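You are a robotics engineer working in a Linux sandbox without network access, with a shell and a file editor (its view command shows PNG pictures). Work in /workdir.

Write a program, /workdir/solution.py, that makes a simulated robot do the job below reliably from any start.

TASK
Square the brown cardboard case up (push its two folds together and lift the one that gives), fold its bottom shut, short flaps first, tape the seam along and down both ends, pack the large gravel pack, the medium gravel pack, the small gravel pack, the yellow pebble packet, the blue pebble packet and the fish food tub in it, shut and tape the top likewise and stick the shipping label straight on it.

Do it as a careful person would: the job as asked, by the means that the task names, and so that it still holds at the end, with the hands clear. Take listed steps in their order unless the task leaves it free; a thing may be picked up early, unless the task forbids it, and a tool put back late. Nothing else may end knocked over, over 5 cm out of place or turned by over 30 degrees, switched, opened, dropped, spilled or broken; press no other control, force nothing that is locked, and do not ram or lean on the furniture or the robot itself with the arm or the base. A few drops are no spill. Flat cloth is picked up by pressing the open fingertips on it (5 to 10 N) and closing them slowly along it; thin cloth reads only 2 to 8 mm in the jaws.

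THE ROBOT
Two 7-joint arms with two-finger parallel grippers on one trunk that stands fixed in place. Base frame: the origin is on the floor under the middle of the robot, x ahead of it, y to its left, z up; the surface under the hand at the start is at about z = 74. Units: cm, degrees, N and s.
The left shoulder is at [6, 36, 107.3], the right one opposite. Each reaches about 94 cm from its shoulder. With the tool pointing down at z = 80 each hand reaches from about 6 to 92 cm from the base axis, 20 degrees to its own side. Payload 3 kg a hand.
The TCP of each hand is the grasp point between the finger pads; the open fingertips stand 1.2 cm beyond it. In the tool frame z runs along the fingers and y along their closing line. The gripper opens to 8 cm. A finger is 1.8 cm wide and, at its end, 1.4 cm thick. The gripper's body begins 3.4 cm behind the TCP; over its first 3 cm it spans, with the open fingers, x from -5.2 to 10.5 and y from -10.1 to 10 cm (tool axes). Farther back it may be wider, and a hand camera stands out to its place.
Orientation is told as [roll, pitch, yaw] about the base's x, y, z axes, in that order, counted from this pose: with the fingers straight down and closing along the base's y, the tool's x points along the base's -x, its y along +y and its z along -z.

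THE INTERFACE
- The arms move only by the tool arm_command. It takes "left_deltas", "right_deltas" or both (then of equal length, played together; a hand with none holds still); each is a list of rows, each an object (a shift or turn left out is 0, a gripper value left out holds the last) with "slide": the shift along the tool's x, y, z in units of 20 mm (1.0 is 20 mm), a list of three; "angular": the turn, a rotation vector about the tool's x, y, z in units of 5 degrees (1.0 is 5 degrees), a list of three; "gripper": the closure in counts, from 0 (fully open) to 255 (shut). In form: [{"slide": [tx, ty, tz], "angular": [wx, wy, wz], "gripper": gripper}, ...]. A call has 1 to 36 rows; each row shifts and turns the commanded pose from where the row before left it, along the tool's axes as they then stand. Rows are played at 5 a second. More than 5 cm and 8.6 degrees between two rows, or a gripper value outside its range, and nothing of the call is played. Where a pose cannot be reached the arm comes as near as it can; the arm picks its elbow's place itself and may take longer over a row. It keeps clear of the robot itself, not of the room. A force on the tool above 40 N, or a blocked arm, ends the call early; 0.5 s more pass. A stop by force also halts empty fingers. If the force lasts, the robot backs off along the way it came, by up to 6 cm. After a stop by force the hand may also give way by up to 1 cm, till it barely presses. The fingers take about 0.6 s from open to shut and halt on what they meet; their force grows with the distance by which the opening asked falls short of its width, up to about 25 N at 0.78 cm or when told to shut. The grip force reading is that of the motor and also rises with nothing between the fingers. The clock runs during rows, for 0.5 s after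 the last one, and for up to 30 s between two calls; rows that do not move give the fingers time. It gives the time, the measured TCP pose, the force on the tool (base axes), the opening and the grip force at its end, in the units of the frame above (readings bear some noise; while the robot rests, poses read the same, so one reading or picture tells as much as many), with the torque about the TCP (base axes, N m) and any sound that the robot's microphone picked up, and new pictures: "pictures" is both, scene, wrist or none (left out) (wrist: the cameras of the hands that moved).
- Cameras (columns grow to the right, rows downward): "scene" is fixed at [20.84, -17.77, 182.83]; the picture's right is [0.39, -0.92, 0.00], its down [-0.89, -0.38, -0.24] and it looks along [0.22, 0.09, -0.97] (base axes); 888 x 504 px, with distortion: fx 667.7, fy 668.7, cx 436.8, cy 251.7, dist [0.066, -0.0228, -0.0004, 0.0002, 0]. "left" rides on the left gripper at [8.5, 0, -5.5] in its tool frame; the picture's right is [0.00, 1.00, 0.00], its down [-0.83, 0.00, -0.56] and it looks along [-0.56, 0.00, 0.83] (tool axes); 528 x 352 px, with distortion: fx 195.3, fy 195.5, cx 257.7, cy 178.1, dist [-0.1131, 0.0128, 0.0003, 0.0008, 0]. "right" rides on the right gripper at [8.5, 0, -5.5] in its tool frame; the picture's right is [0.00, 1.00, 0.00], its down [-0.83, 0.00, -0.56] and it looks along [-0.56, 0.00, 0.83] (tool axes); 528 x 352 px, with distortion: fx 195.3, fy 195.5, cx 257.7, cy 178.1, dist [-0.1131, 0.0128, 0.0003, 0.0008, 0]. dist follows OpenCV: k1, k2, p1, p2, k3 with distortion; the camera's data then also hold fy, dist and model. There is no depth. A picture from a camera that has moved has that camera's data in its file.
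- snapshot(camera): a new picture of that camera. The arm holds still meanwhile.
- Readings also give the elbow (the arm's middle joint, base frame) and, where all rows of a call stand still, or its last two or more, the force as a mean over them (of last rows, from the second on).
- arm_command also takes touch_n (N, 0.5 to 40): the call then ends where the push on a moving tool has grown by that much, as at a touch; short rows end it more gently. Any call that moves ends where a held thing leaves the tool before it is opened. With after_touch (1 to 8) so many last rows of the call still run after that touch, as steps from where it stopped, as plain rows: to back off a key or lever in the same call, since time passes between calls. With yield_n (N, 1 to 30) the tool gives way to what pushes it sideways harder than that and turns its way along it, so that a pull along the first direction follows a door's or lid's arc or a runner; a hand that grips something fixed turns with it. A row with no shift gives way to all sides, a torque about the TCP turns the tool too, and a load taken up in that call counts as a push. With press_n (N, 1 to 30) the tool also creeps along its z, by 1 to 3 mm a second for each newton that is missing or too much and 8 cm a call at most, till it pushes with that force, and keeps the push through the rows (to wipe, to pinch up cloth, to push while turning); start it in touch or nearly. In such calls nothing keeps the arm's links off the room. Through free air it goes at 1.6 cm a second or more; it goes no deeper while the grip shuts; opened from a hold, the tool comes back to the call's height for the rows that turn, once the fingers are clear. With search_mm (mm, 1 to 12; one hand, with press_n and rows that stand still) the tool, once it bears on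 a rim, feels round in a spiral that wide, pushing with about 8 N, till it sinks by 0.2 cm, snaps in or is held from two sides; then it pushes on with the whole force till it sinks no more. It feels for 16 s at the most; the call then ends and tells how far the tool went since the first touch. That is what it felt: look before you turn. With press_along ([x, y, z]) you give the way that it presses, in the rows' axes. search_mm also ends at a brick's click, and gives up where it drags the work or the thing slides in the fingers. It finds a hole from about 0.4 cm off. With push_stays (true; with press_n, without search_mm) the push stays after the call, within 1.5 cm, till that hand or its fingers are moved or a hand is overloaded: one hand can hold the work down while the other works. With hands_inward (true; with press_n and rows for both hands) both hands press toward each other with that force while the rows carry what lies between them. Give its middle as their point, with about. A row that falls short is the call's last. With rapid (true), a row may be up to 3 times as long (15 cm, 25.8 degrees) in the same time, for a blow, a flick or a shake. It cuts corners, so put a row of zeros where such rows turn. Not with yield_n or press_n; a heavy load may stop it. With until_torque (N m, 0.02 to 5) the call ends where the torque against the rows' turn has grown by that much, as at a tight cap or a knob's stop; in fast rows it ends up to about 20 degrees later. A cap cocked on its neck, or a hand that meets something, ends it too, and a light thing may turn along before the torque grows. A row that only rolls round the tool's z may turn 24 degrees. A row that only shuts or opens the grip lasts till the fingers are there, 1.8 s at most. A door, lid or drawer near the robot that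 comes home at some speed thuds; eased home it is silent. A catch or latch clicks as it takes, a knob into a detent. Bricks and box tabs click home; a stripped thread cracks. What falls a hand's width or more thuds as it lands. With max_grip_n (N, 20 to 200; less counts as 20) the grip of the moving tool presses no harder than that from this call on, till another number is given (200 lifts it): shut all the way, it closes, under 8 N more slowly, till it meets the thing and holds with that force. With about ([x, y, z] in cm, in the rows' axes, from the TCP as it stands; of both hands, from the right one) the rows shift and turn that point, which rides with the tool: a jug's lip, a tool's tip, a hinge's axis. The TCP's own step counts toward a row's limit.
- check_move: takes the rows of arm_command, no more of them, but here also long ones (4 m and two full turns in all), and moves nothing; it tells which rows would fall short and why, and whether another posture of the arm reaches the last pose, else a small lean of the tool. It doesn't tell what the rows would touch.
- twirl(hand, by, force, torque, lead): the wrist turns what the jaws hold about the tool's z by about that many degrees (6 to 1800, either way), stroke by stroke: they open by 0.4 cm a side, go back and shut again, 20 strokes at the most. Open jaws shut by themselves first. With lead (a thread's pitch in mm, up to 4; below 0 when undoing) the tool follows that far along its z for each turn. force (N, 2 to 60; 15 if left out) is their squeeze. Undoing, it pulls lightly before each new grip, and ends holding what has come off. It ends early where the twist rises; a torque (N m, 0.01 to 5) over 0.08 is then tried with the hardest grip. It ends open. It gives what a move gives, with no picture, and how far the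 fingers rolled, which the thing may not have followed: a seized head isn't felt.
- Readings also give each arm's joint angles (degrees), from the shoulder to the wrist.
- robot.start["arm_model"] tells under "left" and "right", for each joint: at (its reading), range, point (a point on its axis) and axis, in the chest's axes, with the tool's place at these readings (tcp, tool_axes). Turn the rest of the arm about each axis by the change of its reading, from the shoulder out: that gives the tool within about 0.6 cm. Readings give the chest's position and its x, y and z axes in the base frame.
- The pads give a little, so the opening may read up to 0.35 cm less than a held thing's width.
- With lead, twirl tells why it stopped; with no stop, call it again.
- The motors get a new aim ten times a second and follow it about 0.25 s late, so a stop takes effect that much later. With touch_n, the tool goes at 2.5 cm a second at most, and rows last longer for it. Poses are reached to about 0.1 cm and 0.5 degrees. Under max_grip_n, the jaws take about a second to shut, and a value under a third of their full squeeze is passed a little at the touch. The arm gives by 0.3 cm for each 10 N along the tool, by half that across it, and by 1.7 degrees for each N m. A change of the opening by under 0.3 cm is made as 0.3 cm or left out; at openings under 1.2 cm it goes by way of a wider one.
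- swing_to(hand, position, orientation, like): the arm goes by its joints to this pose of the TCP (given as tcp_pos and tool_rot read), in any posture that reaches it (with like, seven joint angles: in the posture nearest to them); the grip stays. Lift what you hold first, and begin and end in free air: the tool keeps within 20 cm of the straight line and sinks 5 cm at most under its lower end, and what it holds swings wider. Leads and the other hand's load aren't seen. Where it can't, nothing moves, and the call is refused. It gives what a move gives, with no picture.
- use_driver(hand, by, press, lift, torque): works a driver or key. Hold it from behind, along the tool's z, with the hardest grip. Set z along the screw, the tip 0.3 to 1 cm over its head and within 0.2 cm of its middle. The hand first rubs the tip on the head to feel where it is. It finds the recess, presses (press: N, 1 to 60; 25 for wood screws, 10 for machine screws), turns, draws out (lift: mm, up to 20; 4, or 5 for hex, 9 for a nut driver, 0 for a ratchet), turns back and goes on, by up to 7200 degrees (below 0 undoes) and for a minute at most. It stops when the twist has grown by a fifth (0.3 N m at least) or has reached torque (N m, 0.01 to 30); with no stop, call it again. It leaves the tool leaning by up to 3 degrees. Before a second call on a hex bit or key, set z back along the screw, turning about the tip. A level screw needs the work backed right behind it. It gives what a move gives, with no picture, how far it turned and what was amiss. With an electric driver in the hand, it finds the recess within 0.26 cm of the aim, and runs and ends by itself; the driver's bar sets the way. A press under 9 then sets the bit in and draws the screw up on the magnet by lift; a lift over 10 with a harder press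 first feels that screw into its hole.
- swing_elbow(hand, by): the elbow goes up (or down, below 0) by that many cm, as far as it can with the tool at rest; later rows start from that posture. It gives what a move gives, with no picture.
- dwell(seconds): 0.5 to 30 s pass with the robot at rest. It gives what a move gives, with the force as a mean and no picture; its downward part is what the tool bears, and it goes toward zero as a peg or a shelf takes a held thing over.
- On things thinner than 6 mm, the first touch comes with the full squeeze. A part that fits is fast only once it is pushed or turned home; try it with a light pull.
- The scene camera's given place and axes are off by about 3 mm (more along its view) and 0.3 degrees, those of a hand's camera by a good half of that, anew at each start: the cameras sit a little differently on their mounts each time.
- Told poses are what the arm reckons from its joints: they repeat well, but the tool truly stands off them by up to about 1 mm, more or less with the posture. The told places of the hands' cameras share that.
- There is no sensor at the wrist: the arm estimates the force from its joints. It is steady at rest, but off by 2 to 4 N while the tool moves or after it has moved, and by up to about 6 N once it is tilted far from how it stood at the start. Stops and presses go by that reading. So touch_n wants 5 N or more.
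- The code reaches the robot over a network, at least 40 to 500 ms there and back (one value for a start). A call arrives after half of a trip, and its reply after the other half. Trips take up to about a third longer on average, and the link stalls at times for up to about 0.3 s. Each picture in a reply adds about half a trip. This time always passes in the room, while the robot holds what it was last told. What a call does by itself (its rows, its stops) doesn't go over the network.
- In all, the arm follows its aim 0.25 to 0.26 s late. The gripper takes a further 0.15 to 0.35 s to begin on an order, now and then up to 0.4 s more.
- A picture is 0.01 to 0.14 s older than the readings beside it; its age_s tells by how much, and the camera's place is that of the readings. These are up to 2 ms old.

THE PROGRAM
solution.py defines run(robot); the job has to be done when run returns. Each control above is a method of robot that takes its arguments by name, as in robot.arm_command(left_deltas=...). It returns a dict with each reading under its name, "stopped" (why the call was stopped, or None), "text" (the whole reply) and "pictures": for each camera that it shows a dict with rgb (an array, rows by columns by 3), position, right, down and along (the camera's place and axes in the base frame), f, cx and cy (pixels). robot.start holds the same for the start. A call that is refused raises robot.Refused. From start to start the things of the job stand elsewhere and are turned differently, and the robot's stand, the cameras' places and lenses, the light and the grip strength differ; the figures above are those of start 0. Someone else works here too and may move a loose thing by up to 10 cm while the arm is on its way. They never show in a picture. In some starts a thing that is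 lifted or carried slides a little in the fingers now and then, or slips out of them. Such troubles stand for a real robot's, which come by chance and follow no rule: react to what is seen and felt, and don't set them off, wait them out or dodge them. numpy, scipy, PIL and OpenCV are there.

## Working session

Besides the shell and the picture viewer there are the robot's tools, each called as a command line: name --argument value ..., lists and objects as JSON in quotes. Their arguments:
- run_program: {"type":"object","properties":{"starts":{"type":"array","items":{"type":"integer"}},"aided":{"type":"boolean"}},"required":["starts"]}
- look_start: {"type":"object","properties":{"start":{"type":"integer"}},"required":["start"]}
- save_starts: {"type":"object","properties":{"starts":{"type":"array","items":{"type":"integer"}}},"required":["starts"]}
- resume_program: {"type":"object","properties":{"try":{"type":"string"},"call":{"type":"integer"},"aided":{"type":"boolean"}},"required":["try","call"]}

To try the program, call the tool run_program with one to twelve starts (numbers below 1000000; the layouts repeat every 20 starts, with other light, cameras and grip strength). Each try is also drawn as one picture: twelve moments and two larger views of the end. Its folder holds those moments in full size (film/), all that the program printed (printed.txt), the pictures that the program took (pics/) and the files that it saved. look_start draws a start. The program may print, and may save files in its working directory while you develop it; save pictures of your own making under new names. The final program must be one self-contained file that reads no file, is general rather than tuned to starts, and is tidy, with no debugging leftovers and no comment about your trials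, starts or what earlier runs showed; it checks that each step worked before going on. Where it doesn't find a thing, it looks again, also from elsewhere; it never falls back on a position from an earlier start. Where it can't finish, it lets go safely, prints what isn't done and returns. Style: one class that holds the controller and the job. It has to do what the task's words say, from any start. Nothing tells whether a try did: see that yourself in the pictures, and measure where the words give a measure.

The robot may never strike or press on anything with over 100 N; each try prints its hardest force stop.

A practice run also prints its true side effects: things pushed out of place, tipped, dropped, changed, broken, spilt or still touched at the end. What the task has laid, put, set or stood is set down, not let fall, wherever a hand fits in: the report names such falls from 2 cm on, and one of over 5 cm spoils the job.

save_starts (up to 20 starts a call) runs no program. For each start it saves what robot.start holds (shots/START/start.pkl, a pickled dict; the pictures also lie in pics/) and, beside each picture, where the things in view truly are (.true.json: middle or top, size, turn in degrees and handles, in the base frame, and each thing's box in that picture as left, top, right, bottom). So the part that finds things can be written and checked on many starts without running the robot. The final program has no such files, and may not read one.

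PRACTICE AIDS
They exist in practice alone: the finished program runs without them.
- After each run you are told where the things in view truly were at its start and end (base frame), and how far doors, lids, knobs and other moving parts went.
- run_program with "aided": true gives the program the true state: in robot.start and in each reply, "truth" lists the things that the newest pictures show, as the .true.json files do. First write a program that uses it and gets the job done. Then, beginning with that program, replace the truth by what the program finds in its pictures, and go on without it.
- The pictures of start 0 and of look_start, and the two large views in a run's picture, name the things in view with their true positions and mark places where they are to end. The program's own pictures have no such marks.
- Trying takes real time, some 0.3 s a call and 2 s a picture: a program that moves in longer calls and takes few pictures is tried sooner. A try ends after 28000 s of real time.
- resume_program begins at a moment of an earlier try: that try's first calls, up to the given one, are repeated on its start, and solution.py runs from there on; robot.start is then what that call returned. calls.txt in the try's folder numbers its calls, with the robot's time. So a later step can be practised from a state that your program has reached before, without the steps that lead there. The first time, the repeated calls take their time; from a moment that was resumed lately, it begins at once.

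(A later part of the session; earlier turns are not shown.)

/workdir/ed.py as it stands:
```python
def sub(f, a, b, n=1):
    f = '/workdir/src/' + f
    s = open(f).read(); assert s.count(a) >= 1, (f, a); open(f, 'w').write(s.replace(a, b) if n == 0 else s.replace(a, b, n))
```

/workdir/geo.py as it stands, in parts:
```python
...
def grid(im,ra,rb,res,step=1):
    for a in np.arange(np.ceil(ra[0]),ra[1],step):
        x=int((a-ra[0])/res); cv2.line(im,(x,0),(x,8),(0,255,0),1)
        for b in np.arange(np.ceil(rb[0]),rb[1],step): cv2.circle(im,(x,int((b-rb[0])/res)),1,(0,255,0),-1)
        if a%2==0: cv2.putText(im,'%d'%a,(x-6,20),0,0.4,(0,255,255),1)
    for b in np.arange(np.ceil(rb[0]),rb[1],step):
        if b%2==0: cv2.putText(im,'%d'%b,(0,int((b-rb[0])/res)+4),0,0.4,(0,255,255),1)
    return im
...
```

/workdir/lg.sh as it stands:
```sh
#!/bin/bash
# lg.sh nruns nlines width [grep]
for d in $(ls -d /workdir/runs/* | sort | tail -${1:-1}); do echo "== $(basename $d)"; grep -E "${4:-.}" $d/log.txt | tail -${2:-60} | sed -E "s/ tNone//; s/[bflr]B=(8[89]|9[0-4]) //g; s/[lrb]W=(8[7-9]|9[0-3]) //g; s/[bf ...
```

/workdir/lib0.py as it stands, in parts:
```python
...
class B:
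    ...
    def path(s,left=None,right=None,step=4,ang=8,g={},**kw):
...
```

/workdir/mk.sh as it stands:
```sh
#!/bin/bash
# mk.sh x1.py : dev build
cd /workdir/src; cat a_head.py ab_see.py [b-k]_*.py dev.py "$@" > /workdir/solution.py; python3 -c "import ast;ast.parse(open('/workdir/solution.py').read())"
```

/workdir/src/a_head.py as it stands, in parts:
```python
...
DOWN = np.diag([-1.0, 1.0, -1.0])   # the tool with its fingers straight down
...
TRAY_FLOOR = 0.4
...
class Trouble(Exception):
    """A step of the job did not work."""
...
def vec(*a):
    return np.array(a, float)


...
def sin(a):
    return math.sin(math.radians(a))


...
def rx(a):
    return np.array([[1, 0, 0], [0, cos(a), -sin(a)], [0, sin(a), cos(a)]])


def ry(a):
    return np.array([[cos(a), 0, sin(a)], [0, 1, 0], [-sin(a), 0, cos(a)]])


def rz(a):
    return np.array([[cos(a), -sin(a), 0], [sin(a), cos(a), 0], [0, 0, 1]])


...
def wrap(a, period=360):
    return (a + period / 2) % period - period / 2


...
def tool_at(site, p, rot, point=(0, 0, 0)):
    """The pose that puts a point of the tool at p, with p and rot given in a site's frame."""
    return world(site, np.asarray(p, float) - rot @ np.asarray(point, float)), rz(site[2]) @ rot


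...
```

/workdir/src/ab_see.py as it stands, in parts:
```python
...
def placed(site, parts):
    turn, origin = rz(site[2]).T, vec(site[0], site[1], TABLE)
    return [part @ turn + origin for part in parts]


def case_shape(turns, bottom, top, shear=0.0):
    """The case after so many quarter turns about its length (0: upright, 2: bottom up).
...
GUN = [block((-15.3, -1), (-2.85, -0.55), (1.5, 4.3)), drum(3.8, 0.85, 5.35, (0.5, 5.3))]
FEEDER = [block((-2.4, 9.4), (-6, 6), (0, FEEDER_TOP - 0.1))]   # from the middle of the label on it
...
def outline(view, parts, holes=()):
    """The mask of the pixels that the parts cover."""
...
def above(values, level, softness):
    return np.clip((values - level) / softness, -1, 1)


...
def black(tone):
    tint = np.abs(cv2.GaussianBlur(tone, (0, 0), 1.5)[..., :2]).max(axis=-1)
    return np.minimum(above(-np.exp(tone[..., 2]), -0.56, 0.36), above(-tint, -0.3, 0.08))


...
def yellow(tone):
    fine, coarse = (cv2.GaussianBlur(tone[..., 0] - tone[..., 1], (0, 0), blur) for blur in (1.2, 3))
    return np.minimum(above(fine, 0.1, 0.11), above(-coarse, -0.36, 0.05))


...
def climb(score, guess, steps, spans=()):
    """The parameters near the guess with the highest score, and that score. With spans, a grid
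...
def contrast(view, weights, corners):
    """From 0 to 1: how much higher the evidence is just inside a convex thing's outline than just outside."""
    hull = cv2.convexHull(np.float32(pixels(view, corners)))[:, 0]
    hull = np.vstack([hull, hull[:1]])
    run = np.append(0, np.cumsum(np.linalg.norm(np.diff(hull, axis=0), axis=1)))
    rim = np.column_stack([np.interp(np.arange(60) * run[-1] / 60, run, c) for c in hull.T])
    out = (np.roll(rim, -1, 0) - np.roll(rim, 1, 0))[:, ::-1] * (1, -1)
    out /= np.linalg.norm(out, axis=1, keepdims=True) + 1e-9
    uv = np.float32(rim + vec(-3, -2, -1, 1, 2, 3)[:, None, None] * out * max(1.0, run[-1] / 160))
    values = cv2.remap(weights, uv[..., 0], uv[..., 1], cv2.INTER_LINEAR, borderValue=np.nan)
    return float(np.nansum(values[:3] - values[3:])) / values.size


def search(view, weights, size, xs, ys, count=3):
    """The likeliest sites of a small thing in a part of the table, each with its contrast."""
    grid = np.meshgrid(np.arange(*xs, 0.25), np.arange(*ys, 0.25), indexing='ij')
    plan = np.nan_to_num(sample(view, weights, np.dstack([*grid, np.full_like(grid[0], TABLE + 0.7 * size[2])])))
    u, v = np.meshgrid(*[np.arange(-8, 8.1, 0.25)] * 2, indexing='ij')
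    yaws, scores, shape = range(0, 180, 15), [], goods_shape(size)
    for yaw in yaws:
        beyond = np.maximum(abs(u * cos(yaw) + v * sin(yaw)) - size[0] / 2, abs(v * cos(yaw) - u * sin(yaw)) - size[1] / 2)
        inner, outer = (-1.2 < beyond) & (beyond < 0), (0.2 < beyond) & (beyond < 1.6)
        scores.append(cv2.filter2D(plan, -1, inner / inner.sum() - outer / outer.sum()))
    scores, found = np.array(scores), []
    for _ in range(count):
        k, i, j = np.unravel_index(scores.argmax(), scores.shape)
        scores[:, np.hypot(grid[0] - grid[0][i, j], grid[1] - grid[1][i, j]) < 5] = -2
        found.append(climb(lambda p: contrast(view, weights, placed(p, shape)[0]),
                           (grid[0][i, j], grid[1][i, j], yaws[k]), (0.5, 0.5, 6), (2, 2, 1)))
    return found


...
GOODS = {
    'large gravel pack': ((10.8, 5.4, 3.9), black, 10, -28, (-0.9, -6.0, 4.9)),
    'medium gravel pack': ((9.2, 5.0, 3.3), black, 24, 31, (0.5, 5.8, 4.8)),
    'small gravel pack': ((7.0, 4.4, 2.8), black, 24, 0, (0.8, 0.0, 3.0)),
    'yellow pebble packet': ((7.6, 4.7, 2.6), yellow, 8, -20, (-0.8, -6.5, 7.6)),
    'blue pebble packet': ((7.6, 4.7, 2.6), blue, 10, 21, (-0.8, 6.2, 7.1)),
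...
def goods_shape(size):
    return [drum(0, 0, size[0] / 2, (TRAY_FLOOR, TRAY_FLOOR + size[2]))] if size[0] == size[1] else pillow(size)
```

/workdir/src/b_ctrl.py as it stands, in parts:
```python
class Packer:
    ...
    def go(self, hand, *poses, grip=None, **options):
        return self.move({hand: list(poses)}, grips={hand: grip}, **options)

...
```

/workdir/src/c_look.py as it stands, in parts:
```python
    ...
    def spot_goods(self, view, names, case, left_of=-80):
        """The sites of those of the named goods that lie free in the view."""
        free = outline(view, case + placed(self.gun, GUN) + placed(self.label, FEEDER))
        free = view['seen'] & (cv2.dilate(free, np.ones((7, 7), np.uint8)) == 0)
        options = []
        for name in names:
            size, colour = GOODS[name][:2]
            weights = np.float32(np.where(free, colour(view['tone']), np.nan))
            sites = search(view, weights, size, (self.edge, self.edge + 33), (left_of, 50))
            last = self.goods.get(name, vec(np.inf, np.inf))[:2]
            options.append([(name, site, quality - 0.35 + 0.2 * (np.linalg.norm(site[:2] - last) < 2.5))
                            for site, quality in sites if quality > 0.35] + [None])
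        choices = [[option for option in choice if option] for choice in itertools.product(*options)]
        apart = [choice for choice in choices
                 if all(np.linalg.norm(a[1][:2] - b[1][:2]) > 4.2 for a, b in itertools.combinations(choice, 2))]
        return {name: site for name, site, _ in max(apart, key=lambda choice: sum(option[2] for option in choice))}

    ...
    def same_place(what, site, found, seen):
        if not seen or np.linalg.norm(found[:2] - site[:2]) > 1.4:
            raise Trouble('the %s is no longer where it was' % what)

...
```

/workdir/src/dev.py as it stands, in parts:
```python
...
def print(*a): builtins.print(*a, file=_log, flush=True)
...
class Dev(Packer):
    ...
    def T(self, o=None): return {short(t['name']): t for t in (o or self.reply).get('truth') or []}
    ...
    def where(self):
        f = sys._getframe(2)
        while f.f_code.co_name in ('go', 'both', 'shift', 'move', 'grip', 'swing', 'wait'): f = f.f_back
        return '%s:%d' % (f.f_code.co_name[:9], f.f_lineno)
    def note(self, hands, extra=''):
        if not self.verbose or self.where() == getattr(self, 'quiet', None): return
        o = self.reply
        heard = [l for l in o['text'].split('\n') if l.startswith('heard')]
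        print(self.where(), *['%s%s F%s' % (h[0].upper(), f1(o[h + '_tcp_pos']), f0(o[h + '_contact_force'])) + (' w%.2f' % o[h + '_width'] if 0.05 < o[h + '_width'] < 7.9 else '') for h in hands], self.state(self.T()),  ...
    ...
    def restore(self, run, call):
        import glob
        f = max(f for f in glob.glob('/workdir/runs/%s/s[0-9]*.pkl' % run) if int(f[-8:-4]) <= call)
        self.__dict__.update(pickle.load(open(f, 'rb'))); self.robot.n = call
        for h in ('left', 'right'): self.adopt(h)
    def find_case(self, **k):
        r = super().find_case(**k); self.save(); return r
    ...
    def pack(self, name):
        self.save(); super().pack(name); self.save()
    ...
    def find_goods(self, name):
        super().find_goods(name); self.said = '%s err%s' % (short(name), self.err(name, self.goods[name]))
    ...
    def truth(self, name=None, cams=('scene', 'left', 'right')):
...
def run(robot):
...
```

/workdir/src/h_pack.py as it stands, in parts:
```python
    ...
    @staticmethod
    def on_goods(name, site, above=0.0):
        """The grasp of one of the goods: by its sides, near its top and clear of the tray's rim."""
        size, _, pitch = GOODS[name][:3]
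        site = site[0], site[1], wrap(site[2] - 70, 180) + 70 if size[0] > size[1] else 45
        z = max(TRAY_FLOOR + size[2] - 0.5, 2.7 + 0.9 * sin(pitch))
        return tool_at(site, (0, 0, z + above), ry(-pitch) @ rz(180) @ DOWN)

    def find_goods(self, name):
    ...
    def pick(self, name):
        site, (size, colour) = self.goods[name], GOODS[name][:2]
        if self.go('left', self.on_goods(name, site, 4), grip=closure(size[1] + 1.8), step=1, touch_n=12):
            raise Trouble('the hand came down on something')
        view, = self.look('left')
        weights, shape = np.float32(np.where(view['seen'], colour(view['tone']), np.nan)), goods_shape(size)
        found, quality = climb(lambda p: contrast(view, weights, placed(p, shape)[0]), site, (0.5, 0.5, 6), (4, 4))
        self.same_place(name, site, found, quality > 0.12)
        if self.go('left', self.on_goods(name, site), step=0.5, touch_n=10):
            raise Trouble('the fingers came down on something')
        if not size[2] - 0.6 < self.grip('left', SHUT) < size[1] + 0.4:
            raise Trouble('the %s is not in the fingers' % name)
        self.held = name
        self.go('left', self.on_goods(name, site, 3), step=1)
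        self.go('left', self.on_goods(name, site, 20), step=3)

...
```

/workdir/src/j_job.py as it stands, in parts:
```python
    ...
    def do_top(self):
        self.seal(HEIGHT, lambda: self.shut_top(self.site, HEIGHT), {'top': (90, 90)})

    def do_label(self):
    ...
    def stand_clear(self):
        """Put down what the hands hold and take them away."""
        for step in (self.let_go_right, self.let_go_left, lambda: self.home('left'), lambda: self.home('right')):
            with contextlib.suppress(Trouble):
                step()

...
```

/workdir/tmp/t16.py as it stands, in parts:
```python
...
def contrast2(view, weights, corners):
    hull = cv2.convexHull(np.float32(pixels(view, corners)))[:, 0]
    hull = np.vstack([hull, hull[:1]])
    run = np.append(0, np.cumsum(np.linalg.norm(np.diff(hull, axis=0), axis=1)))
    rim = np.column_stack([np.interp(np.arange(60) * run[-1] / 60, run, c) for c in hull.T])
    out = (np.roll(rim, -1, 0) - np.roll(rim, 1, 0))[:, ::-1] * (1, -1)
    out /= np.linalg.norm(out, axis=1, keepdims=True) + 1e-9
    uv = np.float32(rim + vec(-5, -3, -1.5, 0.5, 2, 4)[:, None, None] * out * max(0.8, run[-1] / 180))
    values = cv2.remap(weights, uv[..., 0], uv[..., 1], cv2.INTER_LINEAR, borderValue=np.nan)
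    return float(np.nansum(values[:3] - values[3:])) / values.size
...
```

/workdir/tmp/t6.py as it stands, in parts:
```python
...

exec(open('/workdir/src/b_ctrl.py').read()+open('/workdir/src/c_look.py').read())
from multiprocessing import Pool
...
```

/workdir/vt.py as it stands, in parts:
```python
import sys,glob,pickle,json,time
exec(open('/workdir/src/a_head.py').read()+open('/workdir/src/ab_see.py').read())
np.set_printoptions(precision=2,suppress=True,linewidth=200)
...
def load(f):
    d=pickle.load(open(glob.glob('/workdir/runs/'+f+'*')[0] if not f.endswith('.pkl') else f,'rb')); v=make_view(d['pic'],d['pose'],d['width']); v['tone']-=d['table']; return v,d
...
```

View /workdir/tmp/a.png

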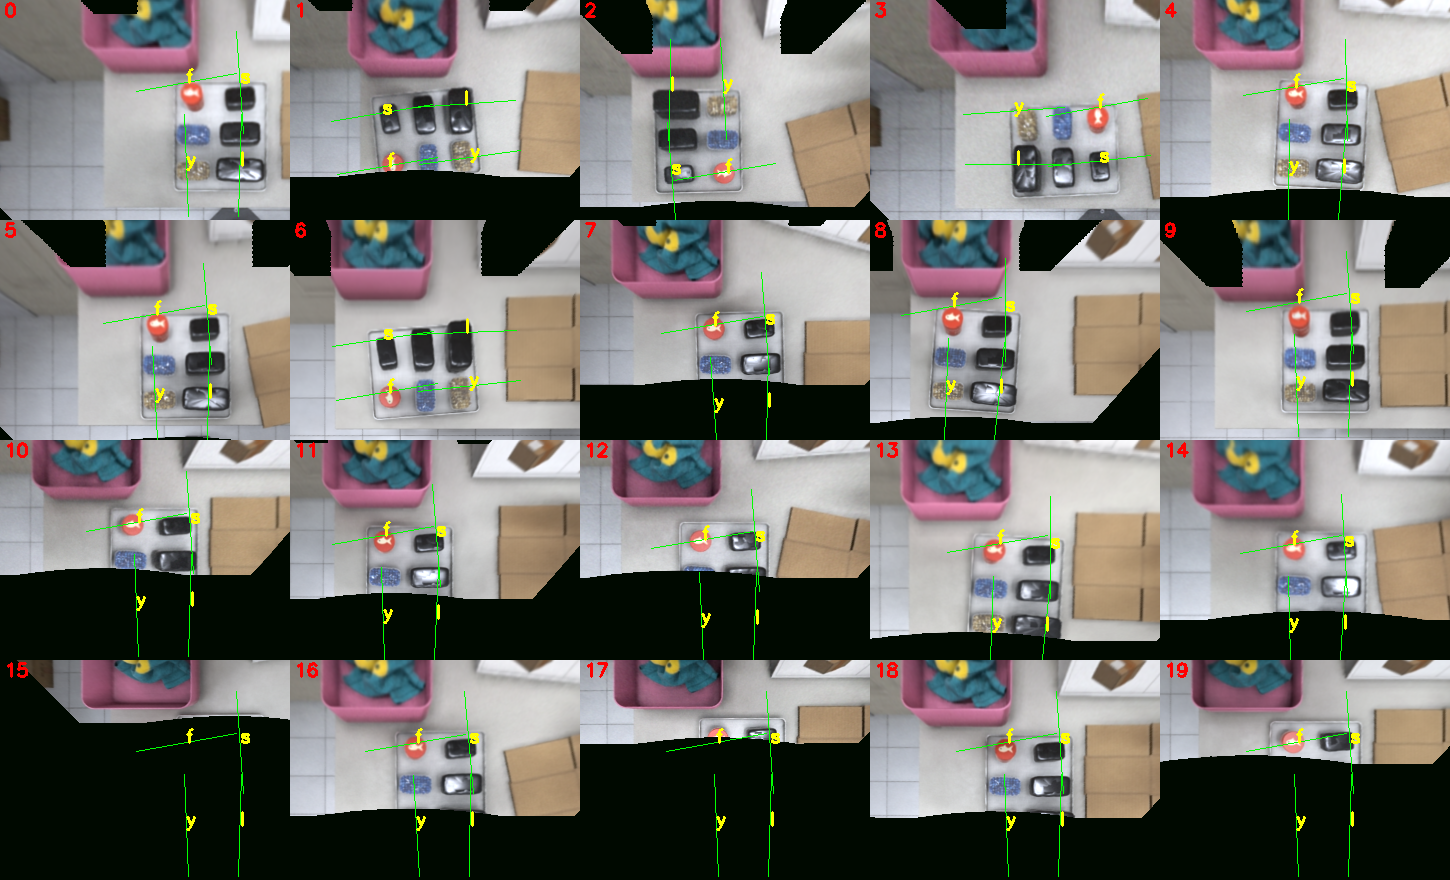

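```bash
cd /workdir; cat > tmp/e1.py <<'E'
from ed import sub
sub('ab_see.py', """    tint = np.abs(cv2.GaussianBlur(tone, (0, 0), 1.5)[..., :2]).max(axis=-1)
    return np.minimum(above(-np.exp(tone[..., 2]), -0.56, 0.36), above(-tint, -0.3, 0.08))
""", """    light = np.exp(tone[..., 2])
    around = cv2.GaussianBlur(cv2.dilate(cv2.GaussianBlur(light, (0, 0), 2), np.ones((25, 25))), (0, 0), 10)
    tint = np.abs(cv2.GaussianBlur(tone, (0, 0), 1.5)[..., :2]).max(axis=-1)
    return np.minimum(above(-light / np.clip(around, 0.45, 1), -0.56, 0.3), above(-tint, -0.3, 0.08))
""")
sub('ab_see.py', "vec(-3, -2, -1, 1, 2, 3)[:, None, None] * out * max(1.0, run[-1] / 160))", "vec(-5, -3, -1.5, 0.5, 2, 4)[:, None, None] * out * max(0.8, run[-1] / 180))")
sub('ab_see.py', '''def search(view, weights, size, xs, ys, count=3):
    """The likeliest sites of a small thing in a part of the table, each with its contrast."""
''', '''def settle(view, weights, size, guess, spans=(2, 2, 1)):
    """The site near the guess at which a small thing has the highest contrast, and that contrast."""
    shape = goods_shape(size)
    return climb(lambda p: contrast(view, weights, placed(p, shape)[0]), guess, (0.5, 0.5, 6), spans)


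def search(view, weights, size, xs, ys, count=3):
    """The likeliest sites of a small thing in a part of the table, each with its contrast."""
''')
sub('ab_see.py', "    yaws, scores, shape = range(0, 180, 15), [], goods_shape(size)\n", "    yaws, scores = range(0, 180, 15), []\n")
sub('ab_see.py', """    scores, found = np.array(scores), []
""", """    scores, found = np.where(grid[0] > xs[0] + 2.5, scores, -2), []
""")
sub('ab_see.py', """        found.append(climb(lambda p: contrast(view, weights, placed(p, shape)[0]),
                           (grid[0][i, j], grid[1][i, j], yaws[k]), (0.5, 0.5, 6), (2, 2, 1)))
""", """        found.append(settle(view, weights, size, (grid[0][i, j], grid[1][i, j], yaws[k])))
""")
sub('c_look.py', """            last = self.goods.get(name, vec(np.inf, np.inf))[:2]
            options.append([(name, site, quality - 0.35 + 0.2 * (np.linalg.norm(site[:2] - last) < 2.5))
                            for site, quality in sites if quality > 0.35] + [None])
""", """            if name in self.goods:
                site, quality = settle(view, weights, size, self.goods[name])
                sites.append((site, quality + 0.15))
            options.append([(name, site, quality - 0.4) for site, quality in sites if quality > 0.4] + [None])
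""")
sub('h_pack.py', '''    def on_goods(name, site, above=0.0):
        """The grasp of one of the goods: by its sides, near its top and clear of the tray's rim."""
        size, _, pitch = GOODS[name][:3]
        site = site[0], site[1], wrap(site[2] - 70, 180) + 70 if size[0] > size[1] else 45
        z = max(TRAY_FLOOR + size[2] - 0.5, 2.7 + 0.9 * sin(pitch))
        return tool_at(site, (0, 0, z + above), ry(-pitch) @ rz(180) @ DOWN)
''', '''    def on_goods(name, site, above=0.0, roll=0.0):
        """The grasp of one of the goods: by its sides, near its top and clear of the tray's rim."""
        size, _, pitch = GOODS[name][:3]
        pitch = 5 if roll else pitch
        site = site[0], site[1], wrap(site[2] - 70, 180) + 70 if size[0] > size[1] else 15
        z = max(TRAY_FLOOR + size[2] - 0.5 - abs(roll) / 40, 2.7 + 0.9 * sin(pitch))
        return tool_at(site, (0, 0, z + above), rx(roll) @ ry(-pitch) @ rz(180) @ DOWN)
''')
sub('h_pack.py', """        weights, shape = np.float32(np.where(view['seen'], colour(view['tone']), np.nan)), goods_shape(size)
        found, quality = climb(lambda p: contrast(view, weights, placed(p, shape)[0]), site, (0.5, 0.5, 6), (4, 4))
        self.same_place(name, site, found, quality > 0.12)
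        if self.go('left', self.on_goods(name, site), step=0.5, touch_n=10):
            raise Trouble('the fingers came down on something')
""", """        found, quality = settle(view, np.float32(np.where(view['seen'], colour(view['tone']), np.nan)), size, site, (4, 4))
        self.same_place(name, site, found, quality > 0.12)
        roll, torque = 0, vec(*self.reply['left_torque'])
        if self.go('left', self.on_goods(name, site), step=0.4, touch_n=8):
            # One end of the hand's body bears on something tall, and has to be tilted up.
            twist = (self.reply['left_torque'] - torque) @ self.aim['left'][1][:, 0]
            print('twist', twist, torque, self.reply['left_torque'], self.aim['left'][0])
            roll = math.copysign(13, twist)
            self.go('left', self.on_goods(name, site, 3), self.on_goods(name, site, 3, roll), step=1, turn=5)
            if self.go('left', self.on_goods(name, site, 0, roll), step=0.4, touch_n=8):
                raise Trouble('the fingers came down on something')
""")
sub('h_pack.py', """        self.go('left', self.on_goods(name, site, 3), step=1)
""", """        self.go('left', self.on_goods(name, site, 4, roll), step=1)
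""")
E
python3 -c "exec(open('tmp/e1.py').read())"; python3 tmp/t6.py '098_start1/v2[6-9]*find_g*' shots | cut -c1-200; grep -n "c[0-9]* \(med\|lar\)" runs/098_start8/log.txt | cut -c1-100; ls runs/098_start8/s0*; sed -n 1,3p runs/098_start8/calls.txt
```

```text
098_start1/v26_fin  | l q0.00 0.2 0 | m q0.00 0.2 1 | s q0.00 0.1 3 | y q0.00 XX | b - | t - 1.4s
098_start1/v27_fin  | l - | m q0.00 0.3 1 | s q0.00 0.1 1 | y q0.00 0.3 0 | b q0.00 0.3 0 | t q0.00 0.5 0 1.3s
098_start1/v28_fin  | l q0.00 0.2 0 | m q0.00 0.2 1 | s q0.00 0.1 2 | y q0.00 XX | b q0.00 0.6 6 | t - 1.4s
098_start1/v29_fin  | l q0.00 0.1 0 | m q0.00 0.1 0 | s q0.00 0.1 0 | y q0.00 0.1 1 | b q0.00 0.2 0 | t q0.00 0.1 0 1.3s
0  | l q0.00 0.4 0 | m q0.00 0.3 0 | s q0.00 0.4 1 | y q0.00 0.2 1 | b q0.00 0.2 1 | t q0.00 0.1 0 1.1s
1  | l q0.00 0.4 3 | m q0.00 0.2 0 | s q0.00 0.2 0 | y q0.00 0.1 3 | b q0.00 0.1 1 | t q0.00 0.2 0 1.0s
2  | l q0.00 0.1 0 | m q0.00 0.2 0 | s q0.00 0.2 0 | y q0.00 0.1 1 | b q0.00 0.1 1 | t q0.00 0.1 0 0.9s
3  | l q0.00 0.0 0 | m q0.00 0.2 0 | s q0.00 0.2 1 | y q0.00 0.2 0 | b q0.00 0.2 1 | t q0.00 0.2 0 1.0s
4  | l q0.00 0.1 0 | m q0.00 0.1 1 | s q0.00 0.0 2 | y q0.00 0.2 1 | b q0.00 0.1 1 | t q0.00 0.1 0 1.1s
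5  | l q0.00 0.2 0 | m q0.00 0.2 0 | s q0.00 0.3 0 | y q0.00 0.1 2 | b q0.00 0.2 1 | t q0.00 0.3 0 1.0s
6  | l q0.00 0.4 1 | m q0.00 0.3 0 | s q0.00 0.2 1 | y q0.00 0.2 1 | b q0.00 0.2 1 | t q0.00 0.2 0 1.0s
7  | l - | m q0.00 0.2 1 | s q0.00 0.3 1 | y - | b q0.00 0.1 1 | t q0.00 0.2 0 1.0s
8  | l q0.00 0.1 1 | m q0.00 0.1 1 | s q0.00 0.2 1 | y q0.00 0.2 3 | b q0.00 0.1 2 | t q0.00 0.0 0 1.0s
9  | l q0.00 0.1 1 | m q0.00 0.0 1 | s q0.00 0.1 1 | y q0.00 0.1 1 | b q0.00 0.0 0 | t q0.00 0.1 0 1.1s
10  | l - | m q0.00 0.2 1 | s q0.00 0.2 1 | y - | b q0.00 0.1 1 | t q0.00 0.2 0 1.0s
11  | l - | m q0.00 0.3 0 | s q0.00 0.3 1 | y - | b q0.00 0.2 0 | t q0.00 0.2 0 1.1s
12  | l - | m - | s q0.00 0.1 0 | y - | b - | t q0.00 0.1 0 1.0s
13  | l q0.00 0.2 0 | m q0.00 0.1 1 | s q0.00 0.1 3 | y q0.00 0.3 2 | b q0.00 0.0 2 | t q0.00 0.1 0 1.0s
14  | l - | m q0.00 0.1 0 | s q0.00 0.1 0 | y - | b q0.00 0.1 1 | t q0.00 0.0 0 1.0s
15  | l - | m - | s - | y - | b - | t - 1.0s
16  | l - | m q0.00 0.0 0 | s q0.00 0.0 1 | y - | b q0.00 0.0 2 | t q0.00 0.1 0 1.0s
17  | l - | m - | s - | y - | b - | t - 0.7s
18  | l - | m q0.00 0.4 0 | s q0.00 0.3 1 | y q0.00 XX | b q0.00 0.3 1 | t q0.00 0.2 0 1.0s
19  | l - | m - | s q0.00 0.3 1 | y - | b - | t q0.00 0.2 0 0.7s
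12:c257 large err(0.2 0.0 0.7) in(-1.2 -8.0 2.6) t0
13:c271 medium err(0.1 0.1 0.0) in(0.2 7.1 2.3) t0
runs/098_start8/s0008.pkl
runs/098_start8/s0054.pkl
runs/098_start8/s0073.pkl
runs/098_start8/s0101.pkl
runs/098_start8/s0109.pkl
runs/098_start8/s0172.pkl
runs/098_start8/s0191.pkl
runs/098_start8/s0210.pkl
runs/098_start8/s0237.pkl
runs/098_start8/s0243.pkl
runs/098_start8/s0257.pkl
runs/098_start8/s0271.pkl
1 1.7 s arm_command
2 4.0 s swing_to
3 5.1 s arm_command
```

```bash
cd /workdir; cat > tmp/t19.py <<'E'
import sys; sys.path.insert(0,'/workdir')
from vt import *
from multiprocessing import Pool
cv2.setNumThreads(1)
def one(f):
    v,d=load(f); T=d['truth']; out=[]
    if d['edge'] is None: return []
    case=placed(d['site'],case_shape(**d['case'])); free = outline(v, case + placed(d['gun'], GUN) + placed(d['label'], FEEDER))
    free = v['seen'] & (cv2.dilate(free, np.ones((7, 7), np.uint8)) == 0)
    P=[vec(*t['centre'][:2]) for k,t in T.items() if k in ('large','medium','small','yellow','blue','tub')]
    for n in GOODS:
        w=np.float32(np.where(free,GOODS[n][1](v['tone']),np.nan))
        t=T.get(n.split()[0] if n[0]!='f' else 'tub')
        for s,q in search(v,w,GOODS[n][0],(d['edge'],d['edge']+33),(-80,50)):
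            if q>0.3 and not any(np.linalg.norm(s[:2]-p)<3 for p in P): out.append((n[:3],f[14:30],s-(d['edge'],0,0),round(q,2)))
    return out
L=[f for r in ('093*','098*','086*') for k in ('find_goods',) for f in sorted(glob.glob('/workdir/runs/%s/v*%s*'%(r,k)))]
L=[f for f in L if '098_start1/' not in f or int(f.split('/v')[-1][:2])<31]
for r in sum(Pool(4).map(one,L),[]): print(*r)
E
python3 tmp/t19.py
```

```text
sma 093_start15/v26_ [ 8.21 -1.49 -3.02] 0.4
yel 093_start15/v26_ [34.03 15.56 89.95] 0.3
lar 093_start15/v28_ [22.03  2.64  6.17] 0.34
yel 093_start15/v28_ [34.37 15.56 94.34] 0.48
lar 093_start15/v30_ [22.44  1.38  2.69] 0.3
yel 093_start15/v34_ [34.44 16.43 87.95] 0.4
yel 093_start15/v34_ [34.38 22.42 89.33] 0.3
yel 093_start15/v36_ [34.41 16.61 89.23] 0.42
yel 093_start15/v36_ [34.67 22.42 83.34] 0.33
yel 093_start15/v37_ [34.36 15.96 90.43] 0.47
lar 093_start9/v30_f [22.35 11.16  6.56] 0.38
lar 093_start9/v32_f [-3.44 11.09  6.44] 0.49
med 093_start9/v32_f [-2.69 11.41  7.06] 0.45
yel 093_start9/v32_f [ 35.08  24.91 114.44] 0.42
lar 093_start9/v36_f [-3.71 19.82 19.07] 0.49
yel 093_start9/v36_f [34.35 26.8  90.2 ] 0.44
yel 093_start9/v36_f [34.35 28.15 89.69] 0.45
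yel 098_start1/v26_f [ 34.33  20.5  102.87] 0.4
sma 098_start1/v27_f [ 25.82  16.15 119.95] 0.31
yel 098_start1/v27_f [ 34.76  20.17 115.55] 0.4
yel 098_start1/v28_f [ 34.73  20.28 115.24] 0.43
blu 098_start1/v28_f [34.33 22.14 91.84] 0.31
lar 098_start1/v29_f [ 22.04  28.31 114.06] 0.35
sma 098_start1/v29_f [26.01 15.2  97.8 ] 0.31
yel 098_start1/v29_f [ 34.28  19.98 105.96] 0.36
yel 098_start1/v30_f [ 34.74  20.28 115.54] 0.43
sma 098_start13/v28_ [ 6.96 11.42  0.89] 0.37
yel 098_start13/v28_ [33.53 25.63 91.57] 0.31
lar 098_start13/v30_ [19.61 16.64 -1.78] 0.35
yel 098_start13/v30_ [34.01 25.62 92.3 ] 0.47
yel 098_start13/v30_ [34.01 25.64 92.41] 0.47
blu 098_start13/v30_ [34.08 26.81 89.45] 0.32
med 098_start13/v32_ [-3.15 12.17 11.21] 0.38
yel 098_start13/v32_ [ 34.27  25.28 114.66] 0.43
yel 098_start13/v32_ [ 34.27  25.28 114.7 ] 0.43
yel 098_start13/v33_ [ 34.08  25.62 103.33] 0.39
yel 098_start13/v33_ [33.87 29.35 89.64] 0.32
blu 098_start13/v33_ [34.28 27.03 94.  ] 0.3
yel 098_start13/v37_ [33.98 26.58 88.08] 0.39
yel 098_start13/v37_ [ 34.34  34.41 103.91] 0.36
blu 098_start13/v39_ [34.69 25.39 96.7 ] 0.32
lar 098_start5/v28_f [19.71  7.75  0.14] 0.33
yel 098_start5/v28_f [34.49 20.24 87.2 ] 0.39
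yel 098_start5/v28_f [34.43 22.25 96.09] 0.33
lar 098_start5/v30_f [-4.12  8.67  4.27] 0.44
lar 098_start5/v30_f [19.94  7.51  2.27] 0.31
med 098_start5/v30_f [-3.41  8.96  5.  ] 0.44
yel 098_start5/v30_f [ 34.42  20.16 102.37] 0.41
lar 098_start5/v34_f [-4.1  17.35 17.55] 0.43
sma 098_start8/v26_f [ 7.91 20.45  0.97] 0.36
lar 098_start8/v28_f [20.65 23.8   1.86] 0.35
lar 098_start8/v30_f [-3.12 16.68 35.29] 0.39
lar 098_start8/v32_f [-0.07 18.83 14.34] 0.3
med 098_start8/v32_f [-2.52 17.09 41.42] 0.31
lar 098_start8/v34_f [-3.57 17.89 14.52] 0.46
med 098_start8/v36_f [-2.39 17.09 40.98] 0.31
lar 098_start8/v38_f [-3.51 17.7  12.72] 0.46
med 098_start8/v38_f [-2.42 16.99 41.53] 0.32
sma 086_start15/v26_ [ 8.21 -1.53 -2.05] 0.39
yel 086_start15/v26_ [34.03 15.58 90.65] 0.3
lar 086_start15/v28_ [22.11  2.63  5.57] 0.35
yel 086_start15/v28_ [34.37 15.51 95.12] 0.49
```

```bash
cd /workdir; cat > tmp/e1.py <<'E'
from ed import sub
sub('ab_see.py', """    fine, coarse = (cv2.GaussianBlur(tone[..., 0] - tone[..., 1], (0, 0), blur) for blur in (1.2, 3))
    return np.minimum(above(fine, 0.1, 0.11), above(-coarse, -0.36, 0.05))
""", """    fine, coarse = (cv2.GaussianBlur(tone, (0, 0), blur) for blur in (1.2, 3))
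    return np.minimum.reduce([above(fine[..., 0] - fine[..., 1], 0.1, 0.11), above(-fine[..., 1], 0.03, 0.05),
                              above(coarse[..., 1] - coarse[..., 0], -0.36, 0.05)])
""")
sub('ab_see.py', """        found.append(settle(view, weights, size, (grid[0][i, j], grid[1][i, j], yaws[k])))
    return found
""", """        found.append(settle(view, weights, size, (grid[0][i, j], grid[1][i, j], yaws[k])))
    return [(site, quality) for site, quality in found if xs[0] + 1.5 < site[0] < xs[1]]
""")
sub('c_look.py', "quality - 0.4) for site, quality in sites if quality > 0.4]", "quality - 0.37) for site, quality in sites if quality > 0.37]")
E
python3 -c "exec(open('tmp/e1.py').read())"; sed -i "s/+33)/+38)/" tmp/t19.py; python3 tmp/t19.py | grep -v "^lar\|^sma"; sed -i 's/for n in .lmsybf.:/for n in "y":/' tmp/t16.py; python3 tmp/t16.py
```

```text
blu 093_start15/v28_ [34.54 17.3  91.  ] 0.35
blu 093_start15/v28_ [34.54 17.3  90.95] 0.35
blu 093_start15/v30_ [ 35.16  15.68 110.19] 0.34
blu 093_start15/v37_ [34.59 16.88 91.9 ] 0.37
blu 093_start15/v39_ [35.14 15.32 97.11] 0.33
blu 093_start15/v39_ [34.97 23.2  89.81] 0.3
blu 093_start15/v39_ [34.94 19.21 90.06] 0.32
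blu 093_start9/v38_f [37.07 22.52 -3.34] 0.35
blu 093_start9/v38_f [35.05 33.15 90.03] 0.31
blu 093_start9/v38_f [35.03 28.31 90.81] 0.32
blu 098_start1/v26_f [ 34.89  20.52 111.87] 0.37
blu 098_start1/v27_f [37.74 39.26  1.22] 0.34
blu 098_start1/v27_f [ 36.08  19.38 170.3 ] 0.34
blu 098_start1/v28_f [ 34.87  20.57 112.17] 0.37
blu 098_start1/v28_f [36.23 42.    6.07] 0.3
blu 098_start1/v29_f [37.29 41.18  3.94] 0.35
blu 098_start1/v29_f [34.61 20.7  99.75] 0.31
blu 098_start1/v30_f [ 34.9   20.51 111.91] 0.37
blu 098_start13/v30_ [34.09 26.42 90.47] 0.32
blu 098_start13/v30_ [34.07 26.82 89.84] 0.32
blu 098_start13/v32_ [ 34.71  25.42 108.86] 0.33
blu 098_start13/v33_ [ 35.92  24.56 160.81] 0.3
blu 098_start13/v37_ [ 37.84  22.28 148.04] 0.33
blu 098_start13/v39_ [34.71 25.36 96.72] 0.32
blu 098_start5/v30_f [ 35.01  20.31 109.48] 0.32
blu 098_start5/v36_f [34.94 20.35 97.95] 0.31
blu 098_start8/v28_f [36.27 42.31 41.59] 0.32
blu 098_start8/v30_f [ 36.4   23.69 140.08] 0.38
blu 098_start8/v30_f [ 36.84  41.53 -28.67] 0.31
blu 098_start8/v32_f [ 36.38  23.79 138.52] 0.38
blu 098_start8/v34_f [ 36.4   23.8  138.13] 0.38
blu 098_start8/v34_f [ 36.88  41.6  -29.33] 0.3
blu 098_start8/v36_f [ 36.41  23.78 138.01] 0.38
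blu 098_start8/v38_f [ 36.37  23.87 138.28] 0.38
blu 086_start15/v28_ [34.58 17.44 91.1 ] 0.33
blu 086_start15/v28_ [34.58 17.45 91.1 ] 0.33
blu 086_start15/v30_ [ 35.23  15.73 109.35] 0.35
blu 086_start15/v32_ [36.6  11.43 -3.11] 0.39
blu 086_start15/v32_ [34.84 15.52 91.07] 0.33
blu 086_start15/v34_ [36.71 11.18 -2.7 ] 0.38
blu 086_start15/v34_ [34.87 15.36 91.59] 0.34
blu 086_start15/v35_ [36.69 11.18 -3.27] 0.38
blu 086_start15/v35_ [34.84 15.5  91.4 ] 0.34
blu 086_start15/v36_ [36.75 11.27 -3.51] 0.38
blu 086_start15/v36_ [34.78 23.33 90.82] 0.32
blu 086_start15/v37_ [36.88 11.09 -4.9 ] 0.39
blu 086_start15/v37_ [34.91 15.32 91.73] 0.33
59 252
y 49 | q 0.34 0.62 e 0.17 0.53 a 1 7 | q 0.34 0.62 e 0.17 0.53 a 1 7 | q 0.34 0.62 e 0.17 0.53 a 1 7 | q 0.34 0.62 e 0.17 0.53 a 1 7
```

```bash
cd /workdir; cat > src/x18.py <<'E'
def main(b):
    b.restore('098_start8', 271); b.verbose = True; b.show = ('small',)
    b.pack('small gravel pack'); b.verbose = False
    for name in list(GOODS)[3:]: b.pack(name)
    b.find_case(); b.truth('packed'); b.do_top(); b.do_label(); b.stand_clear(); b.truth('end')
E
./mk.sh x18.py
```

```text
(no output)
```

resume_program --try "098_start8" --call 271 --aided true

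```text
start 8: the program ran to its end; ended at 858 s after 100 calls; force stops 0; side effects: food tub on the floor; picture: runs/099_start8/film.png
truly, at the start (base frame, cm): brown cardboard case middle [64.0, -10.0, 74.1], turned -90.0 degrees; large gravel pack middle [51.2, 24.1, 76.3], turned -96.0 degrees; brown cardboard case inside top [59.5, -10.0, 82.3], turned -90.0 degrees; medium gravel pack middle [59.5, 23.5, 76.0], turned -93.0 degrees; small gravel pack middle [67.8, 23.0, 75.8], turned -90.0 degrees; yellow pebble packet middle [51.9, 34.7, 75.7], turned -92.0 degrees; blue pebble packet middle [60.2, 34.2, 75.7], turned -97.0 degrees; fish food tub middle [68.5, 33.7, 76.3], turned -94.0 degrees; shipping label middle [81.5, -45.0, 81.5], turned -90.0 degrees; order tray middle [59.8, 28.0, 74.6], turned -94.0 degrees; brown cardboard case back bottom flap middle [55.0, -26.0, 75.0], turned to 0.0 degrees (shut 90.0, open 0.0); brown cardboard case back wall middle [64.0, -26.0, 75.0], turned to 178.0 degrees (shut 90.0, open 0.0); brown cardboard case back top flap middle [73.1, -26.0, 75.0], turned to 0.0 degrees (shut 90.0, open 0.0); brown cardboard case front bottom flap middle [55.0, -10.0, 74.1], turned to 0.0 degrees (shut 90.0, open 0.0); brown cardboard case left bottom flap middle [55.3, -6.0, 74.8], turned to 0.0 degrees (shut 90.0, open 0.0); teal t-shirt middle [91.1, 32.9, 77.4], its own corners (two of the hem, then the upper outer ends) [[92.3, 29.7, 75.2], [92.9, 32.3, 74.5], [99.7, 38.8, 74.5], [81.2, 30.2, 74.6]], the middle of its top edge [89.4, 37.3, 74.6], 21% lying open
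truly, at the end (base frame, cm): brown cardboard case middle [60.9, -20.9, 79.1], turned -90.0 degrees; large gravel pack middle [51.6, -29.1, 76.6], turned 179.0 degrees; brown cardboard case inside top [52.8, -20.9, 74.7], turned -90.0 degrees; medium gravel pack middle [53.4, -14.0, 76.3], turned 180.0 degrees; small gravel pack middle [54.1, -21.1, 75.7], turned 179.0 degrees; yellow pebble packet middle [52.2, -28.2, 79.8], turned -178.0 degrees; blue pebble packet middle [52.3, -14.2, 79.2], turned 177.0 degrees; shipping label middle [81.5, -45.0, 81.5], turned -90.0 degrees; brown cardboard case front top flap middle [64.3, -20.9, 86.3], turned to -57.5 degrees (shut 90.0, open 0.0); brown cardboard case left top flap middle [52.7, -5.6, 86.0], turned to -56.7 degrees (shut 90.0, open 0.0); brown cardboard case back top flap middle [41.2, -21.3, 86.3], turned to -58.2 degrees (shut 90.0, open 0.0); brown cardboard case left wall middle [52.8, -8.9, 79.1], turned to 88.2 degrees (shut 90.0, open 0.0); brown cardboard case right top flap middle [52.8, -36.6, 86.0], turned to -56.6 degrees (shut 90.0, open 0.0); brown cardboard case back wall middle [44.6, -21.3, 79.1], turned to 91.8 degrees (shut 90.0, open 0.0); brown cardboard case front bottom flap middle [56.9, -20.9, 74.2], turned to 90.2 degrees (shut 90.0, open 0.0); brown cardboard case left bottom flap middle [52.9, -13.0, 74.5], turned to 89.9 degrees (shut 90.0, open 0.0)
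truly, parts that move: brown cardboard case back bottom flap turns from 90 (shut) to 0 (open) degrees: 0 at the start, 0 to 90.3 on the way, 90.1 at the end; brown cardboard case back wall turns from 90 (shut) to 0 (open) degrees: 178 at the start, 46.8 to 178 on the way, 91.8 at the end; brown cardboard case back top flap turns from 90 (shut) to 0 (open) degrees: 0 at the start, -99.5 to 1.7 on the way, -58.2 at the end; brown cardboard case front bottom flap turns from 90 (shut) to 0 (open) degrees: 0 at the start, 0 to 90.3 on the way, 90.2 at the end; brown cardboard case left bottom flap turns from 90 (shut) to 0 (open) degrees: 0 at the start, 0 to 146.7 on the way, 89.9 at the end; brown cardboard case left wall turns from 90 (shut) to 0 (open) degrees: 2 at the start, 2 to 133.2 on the way, 88.2 at the end; brown cardboard case front top flap turns from 90 (shut) to 0 (open) degrees: 0 at the start, -98.5 to 2.4 on the way, -57.5 at the end; brown cardboard case left top flap turns from 90 (shut) to 0 (open) degrees: 0 at the start, -97.3 to 0 on the way, -56.7 at the end
```

```bash
cd /workdir; ./lg.sh 1 50 170
```

```text
== 099_start8
find_good:1135 L(67.5 22.8 91.1) F(0 0 3) fT=-58 lT=-57 small(67.8 23.0 75.8) y-90 t0 
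pick:1152 L(67.9 23.0 81.1) F(0 1 2) w6.17 fT=-58 lT=-57 small(67.8 23.0 75.8) y-90 t0 
pick:1158 L(68.0 23.0 77.7) F(-1 0 2) w6.17 fT=-58 lT=-57 small(67.8 23.0 75.8) y-90 t0 touch
twist 0.13436534261232108 [-0.2  -0.13  0.26] [-0.02, -0.02, 0.35] [67.97 23.03 77.71]
pick:1163 L(67.9 23.0 79.9) F(1 -1 2) w6.17 fT=-58 lT=-57 small(67.8 23.0 75.8) y-90 t0 
pick:1164 L(67.9 23.1 79.8) F(1 -1 1) w6.17 fT=-58 lT=-57 small(67.8 23.0 75.8) y-90 t0 touch
Trying again, as the fingers came down on something.
back_out:536 L(67.9 23.1 79.8) F(2 -1 3) fT=-58 lT=-57 small(67.8 23.0 75.8) y-90 t0 
back_out:538 L(68.1 23.1 93.8) F(1 0 0) fT=-58 lT=-57 small(67.8 23.0 75.8) y-90 t0 
find_good:1135 L(67.8 23.1 91.1) F(0 1 2) fT=-58 lT=-57 small(67.8 23.0 75.8) y-90 t0 
pick:1152 L(67.8 23.1 81.0) F(0 0 2) w6.17 fT=-58 lT=-57 small(67.8 23.0 75.8) y-90 t0 
pick:1158 L(67.9 23.1 77.8) F(-1 0 4) w6.17 fT=-58 lT=-57 small(67.8 23.0 75.8) y-90 t0 touch
twist -0.0510598974603361 [-0.19 -0.38  0.46] [-0.36, -0.31, 0.17] [67.93 23.09 77.79]
pick:1163 L(67.8 23.1 79.8) F(-1 0 1) w6.17 fT=-58 lT=-57 small(67.8 23.0 75.8) y-90 t0 
pick:1164 L(67.7 23.0 76.8) F(-1 -1 0) w6.17 lT=-57 small(67.8 23.0 75.8) y-90 t0 
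pick:1166 L(67.8 23.1 77.0) F(-1 0 4) w4.38 lT=-57 small(68.0 23.0 75.9) y-88 t3 
pick:1169 L(67.8 23.0 80.7) F(-1 0 0) w4.38 fT=-58 lT=-57 small(68.0 22.9 79.6) y-88 t3 
pick:1170 L(68.0 23.1 97.0) F(0 1 0) w4.38 lT=-57 small(68.0 23.3 95.9) y-88 t21 
place:1179 L(54.1 -21.2 99.0) F(-1 -2 -1) w4.38 bT=-58 fT=-58 lT=-57 small(54.4 -21.2 97.9) y-180 t20 
place:1180 L(53.9 -21.1 80.9) F(-3 -2 0) w4.38 bT=-58 fT=-58 lT=-57 small(54.1 -21.1 79.8) y-179 t20 
place:1181 L(53.9 -21.2 77.1) F(-1 -2 2) w4.30 bT=-63 fT=-58 lT=-57 small(54.1 -21.1 76.0) y179 t6 
place:1183 L(53.8 -21.1 77.0) F(-1 -3 2) w5.30 bT=-65 fT=-58 lT=-57 small(54.1 -21.1 75.7) y179 t0 
place:1185 L(52.9 -21.1 79.3) F(-1 -1 0) w5.30 bT=-58 fT=-58 lT=-57 small(54.1 -21.1 75.7) y179 t0 
place:1186 L(54.2 -21.1 99.0) F(-1 -1 0) w5.30 bT=-58 fT=-58 lT=-57 small(54.1 -21.1 75.7) y179 t0 
c296 small err(0.1 0.0 0.8) in(1.0 -0.0 1.7) t0
c310 yellow err(0.1 0.1 -1.0) in(-0.8 -7.1 5.8) t1
c324 blue err(0.1 0.1 -0.2) in(-0.9 6.9 5.2) t1
place:1179 L(60.1 1.7 98.5) F(-1 0 0) w0.53 R(30.0 -62.0 116.0) F(-1 -2 0) bT=-58 fT=-58 lT=-57 small(54.1 -21.1 75.7) y179 t0 c333 TROUBLE stopped in row 12 (left hand):
    q (4 19 32 112 -28 44 -121) (-15 -42 -25 140 -17 80 -31) []
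Trying again, as stopped in row 12 (left hand): the held thing left the tool.
Trying again, as the fish food tub was not found.
Trying again, as the fish food tub was not found.
Trying again, as the fish food tub was not found.
confirm  smal 0.0/0.87 smal 0.0/0.87 yell 0.1/0.48 blue 0.1/0.67 tub 0.0/0.69
ABORT the fish food tub was not found ['pack:1433', 'pack:1204', 'retry:548', 'once:1200']
  truth abort t=856 bT=-58 fT=-58 lT=-57 rT=-57 small(54.1 -21.1 75.7) y179 t0
```

```bash
cd /workdir; sed -n 324,336p runs/099_start8/calls.txt; cat > src/x18.py <<'E'
def main(b):
    b.restore('099_start8', 324); b.verbose = True; b.show = ('tub',)
    n = 'fish food tub'; b.find_goods(n); b.pick(n)
    size, _, pitch, roll, spot = GOODS[n]
    goal = tool_at(b.site, (spot[0], spot[1], 25), rx(roll) @ ry(-pitch) @ rz(180) @ DOWN)
    rows = b.rows({'left': [goal]}, 3, 6, {})['left']
    for i in range(0, len(rows), 3):
        b.reply = b.robot.arm_command(left_deltas=rows[i:i + 3]); b.note(('left',), str(b.reply['stopped']) + ' g%.1f' % b.reply['left_grip_force'])
E
./mk.sh x18.py
```

```text
324 778.2 s arm_command
325 783.5 s arm_command
326 783.9 s snapshot
327 789.1 s arm_command
328 789.5 s snapshot
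329 792.6 s arm_command
330 794.5 s arm_command
331 796.2 s arm_command
332 798.2 s arm_command
333 801.4 s arm_command
334 803.5 s arm_command
335 805.8 s arm_command
336 809.7 s arm_command
```

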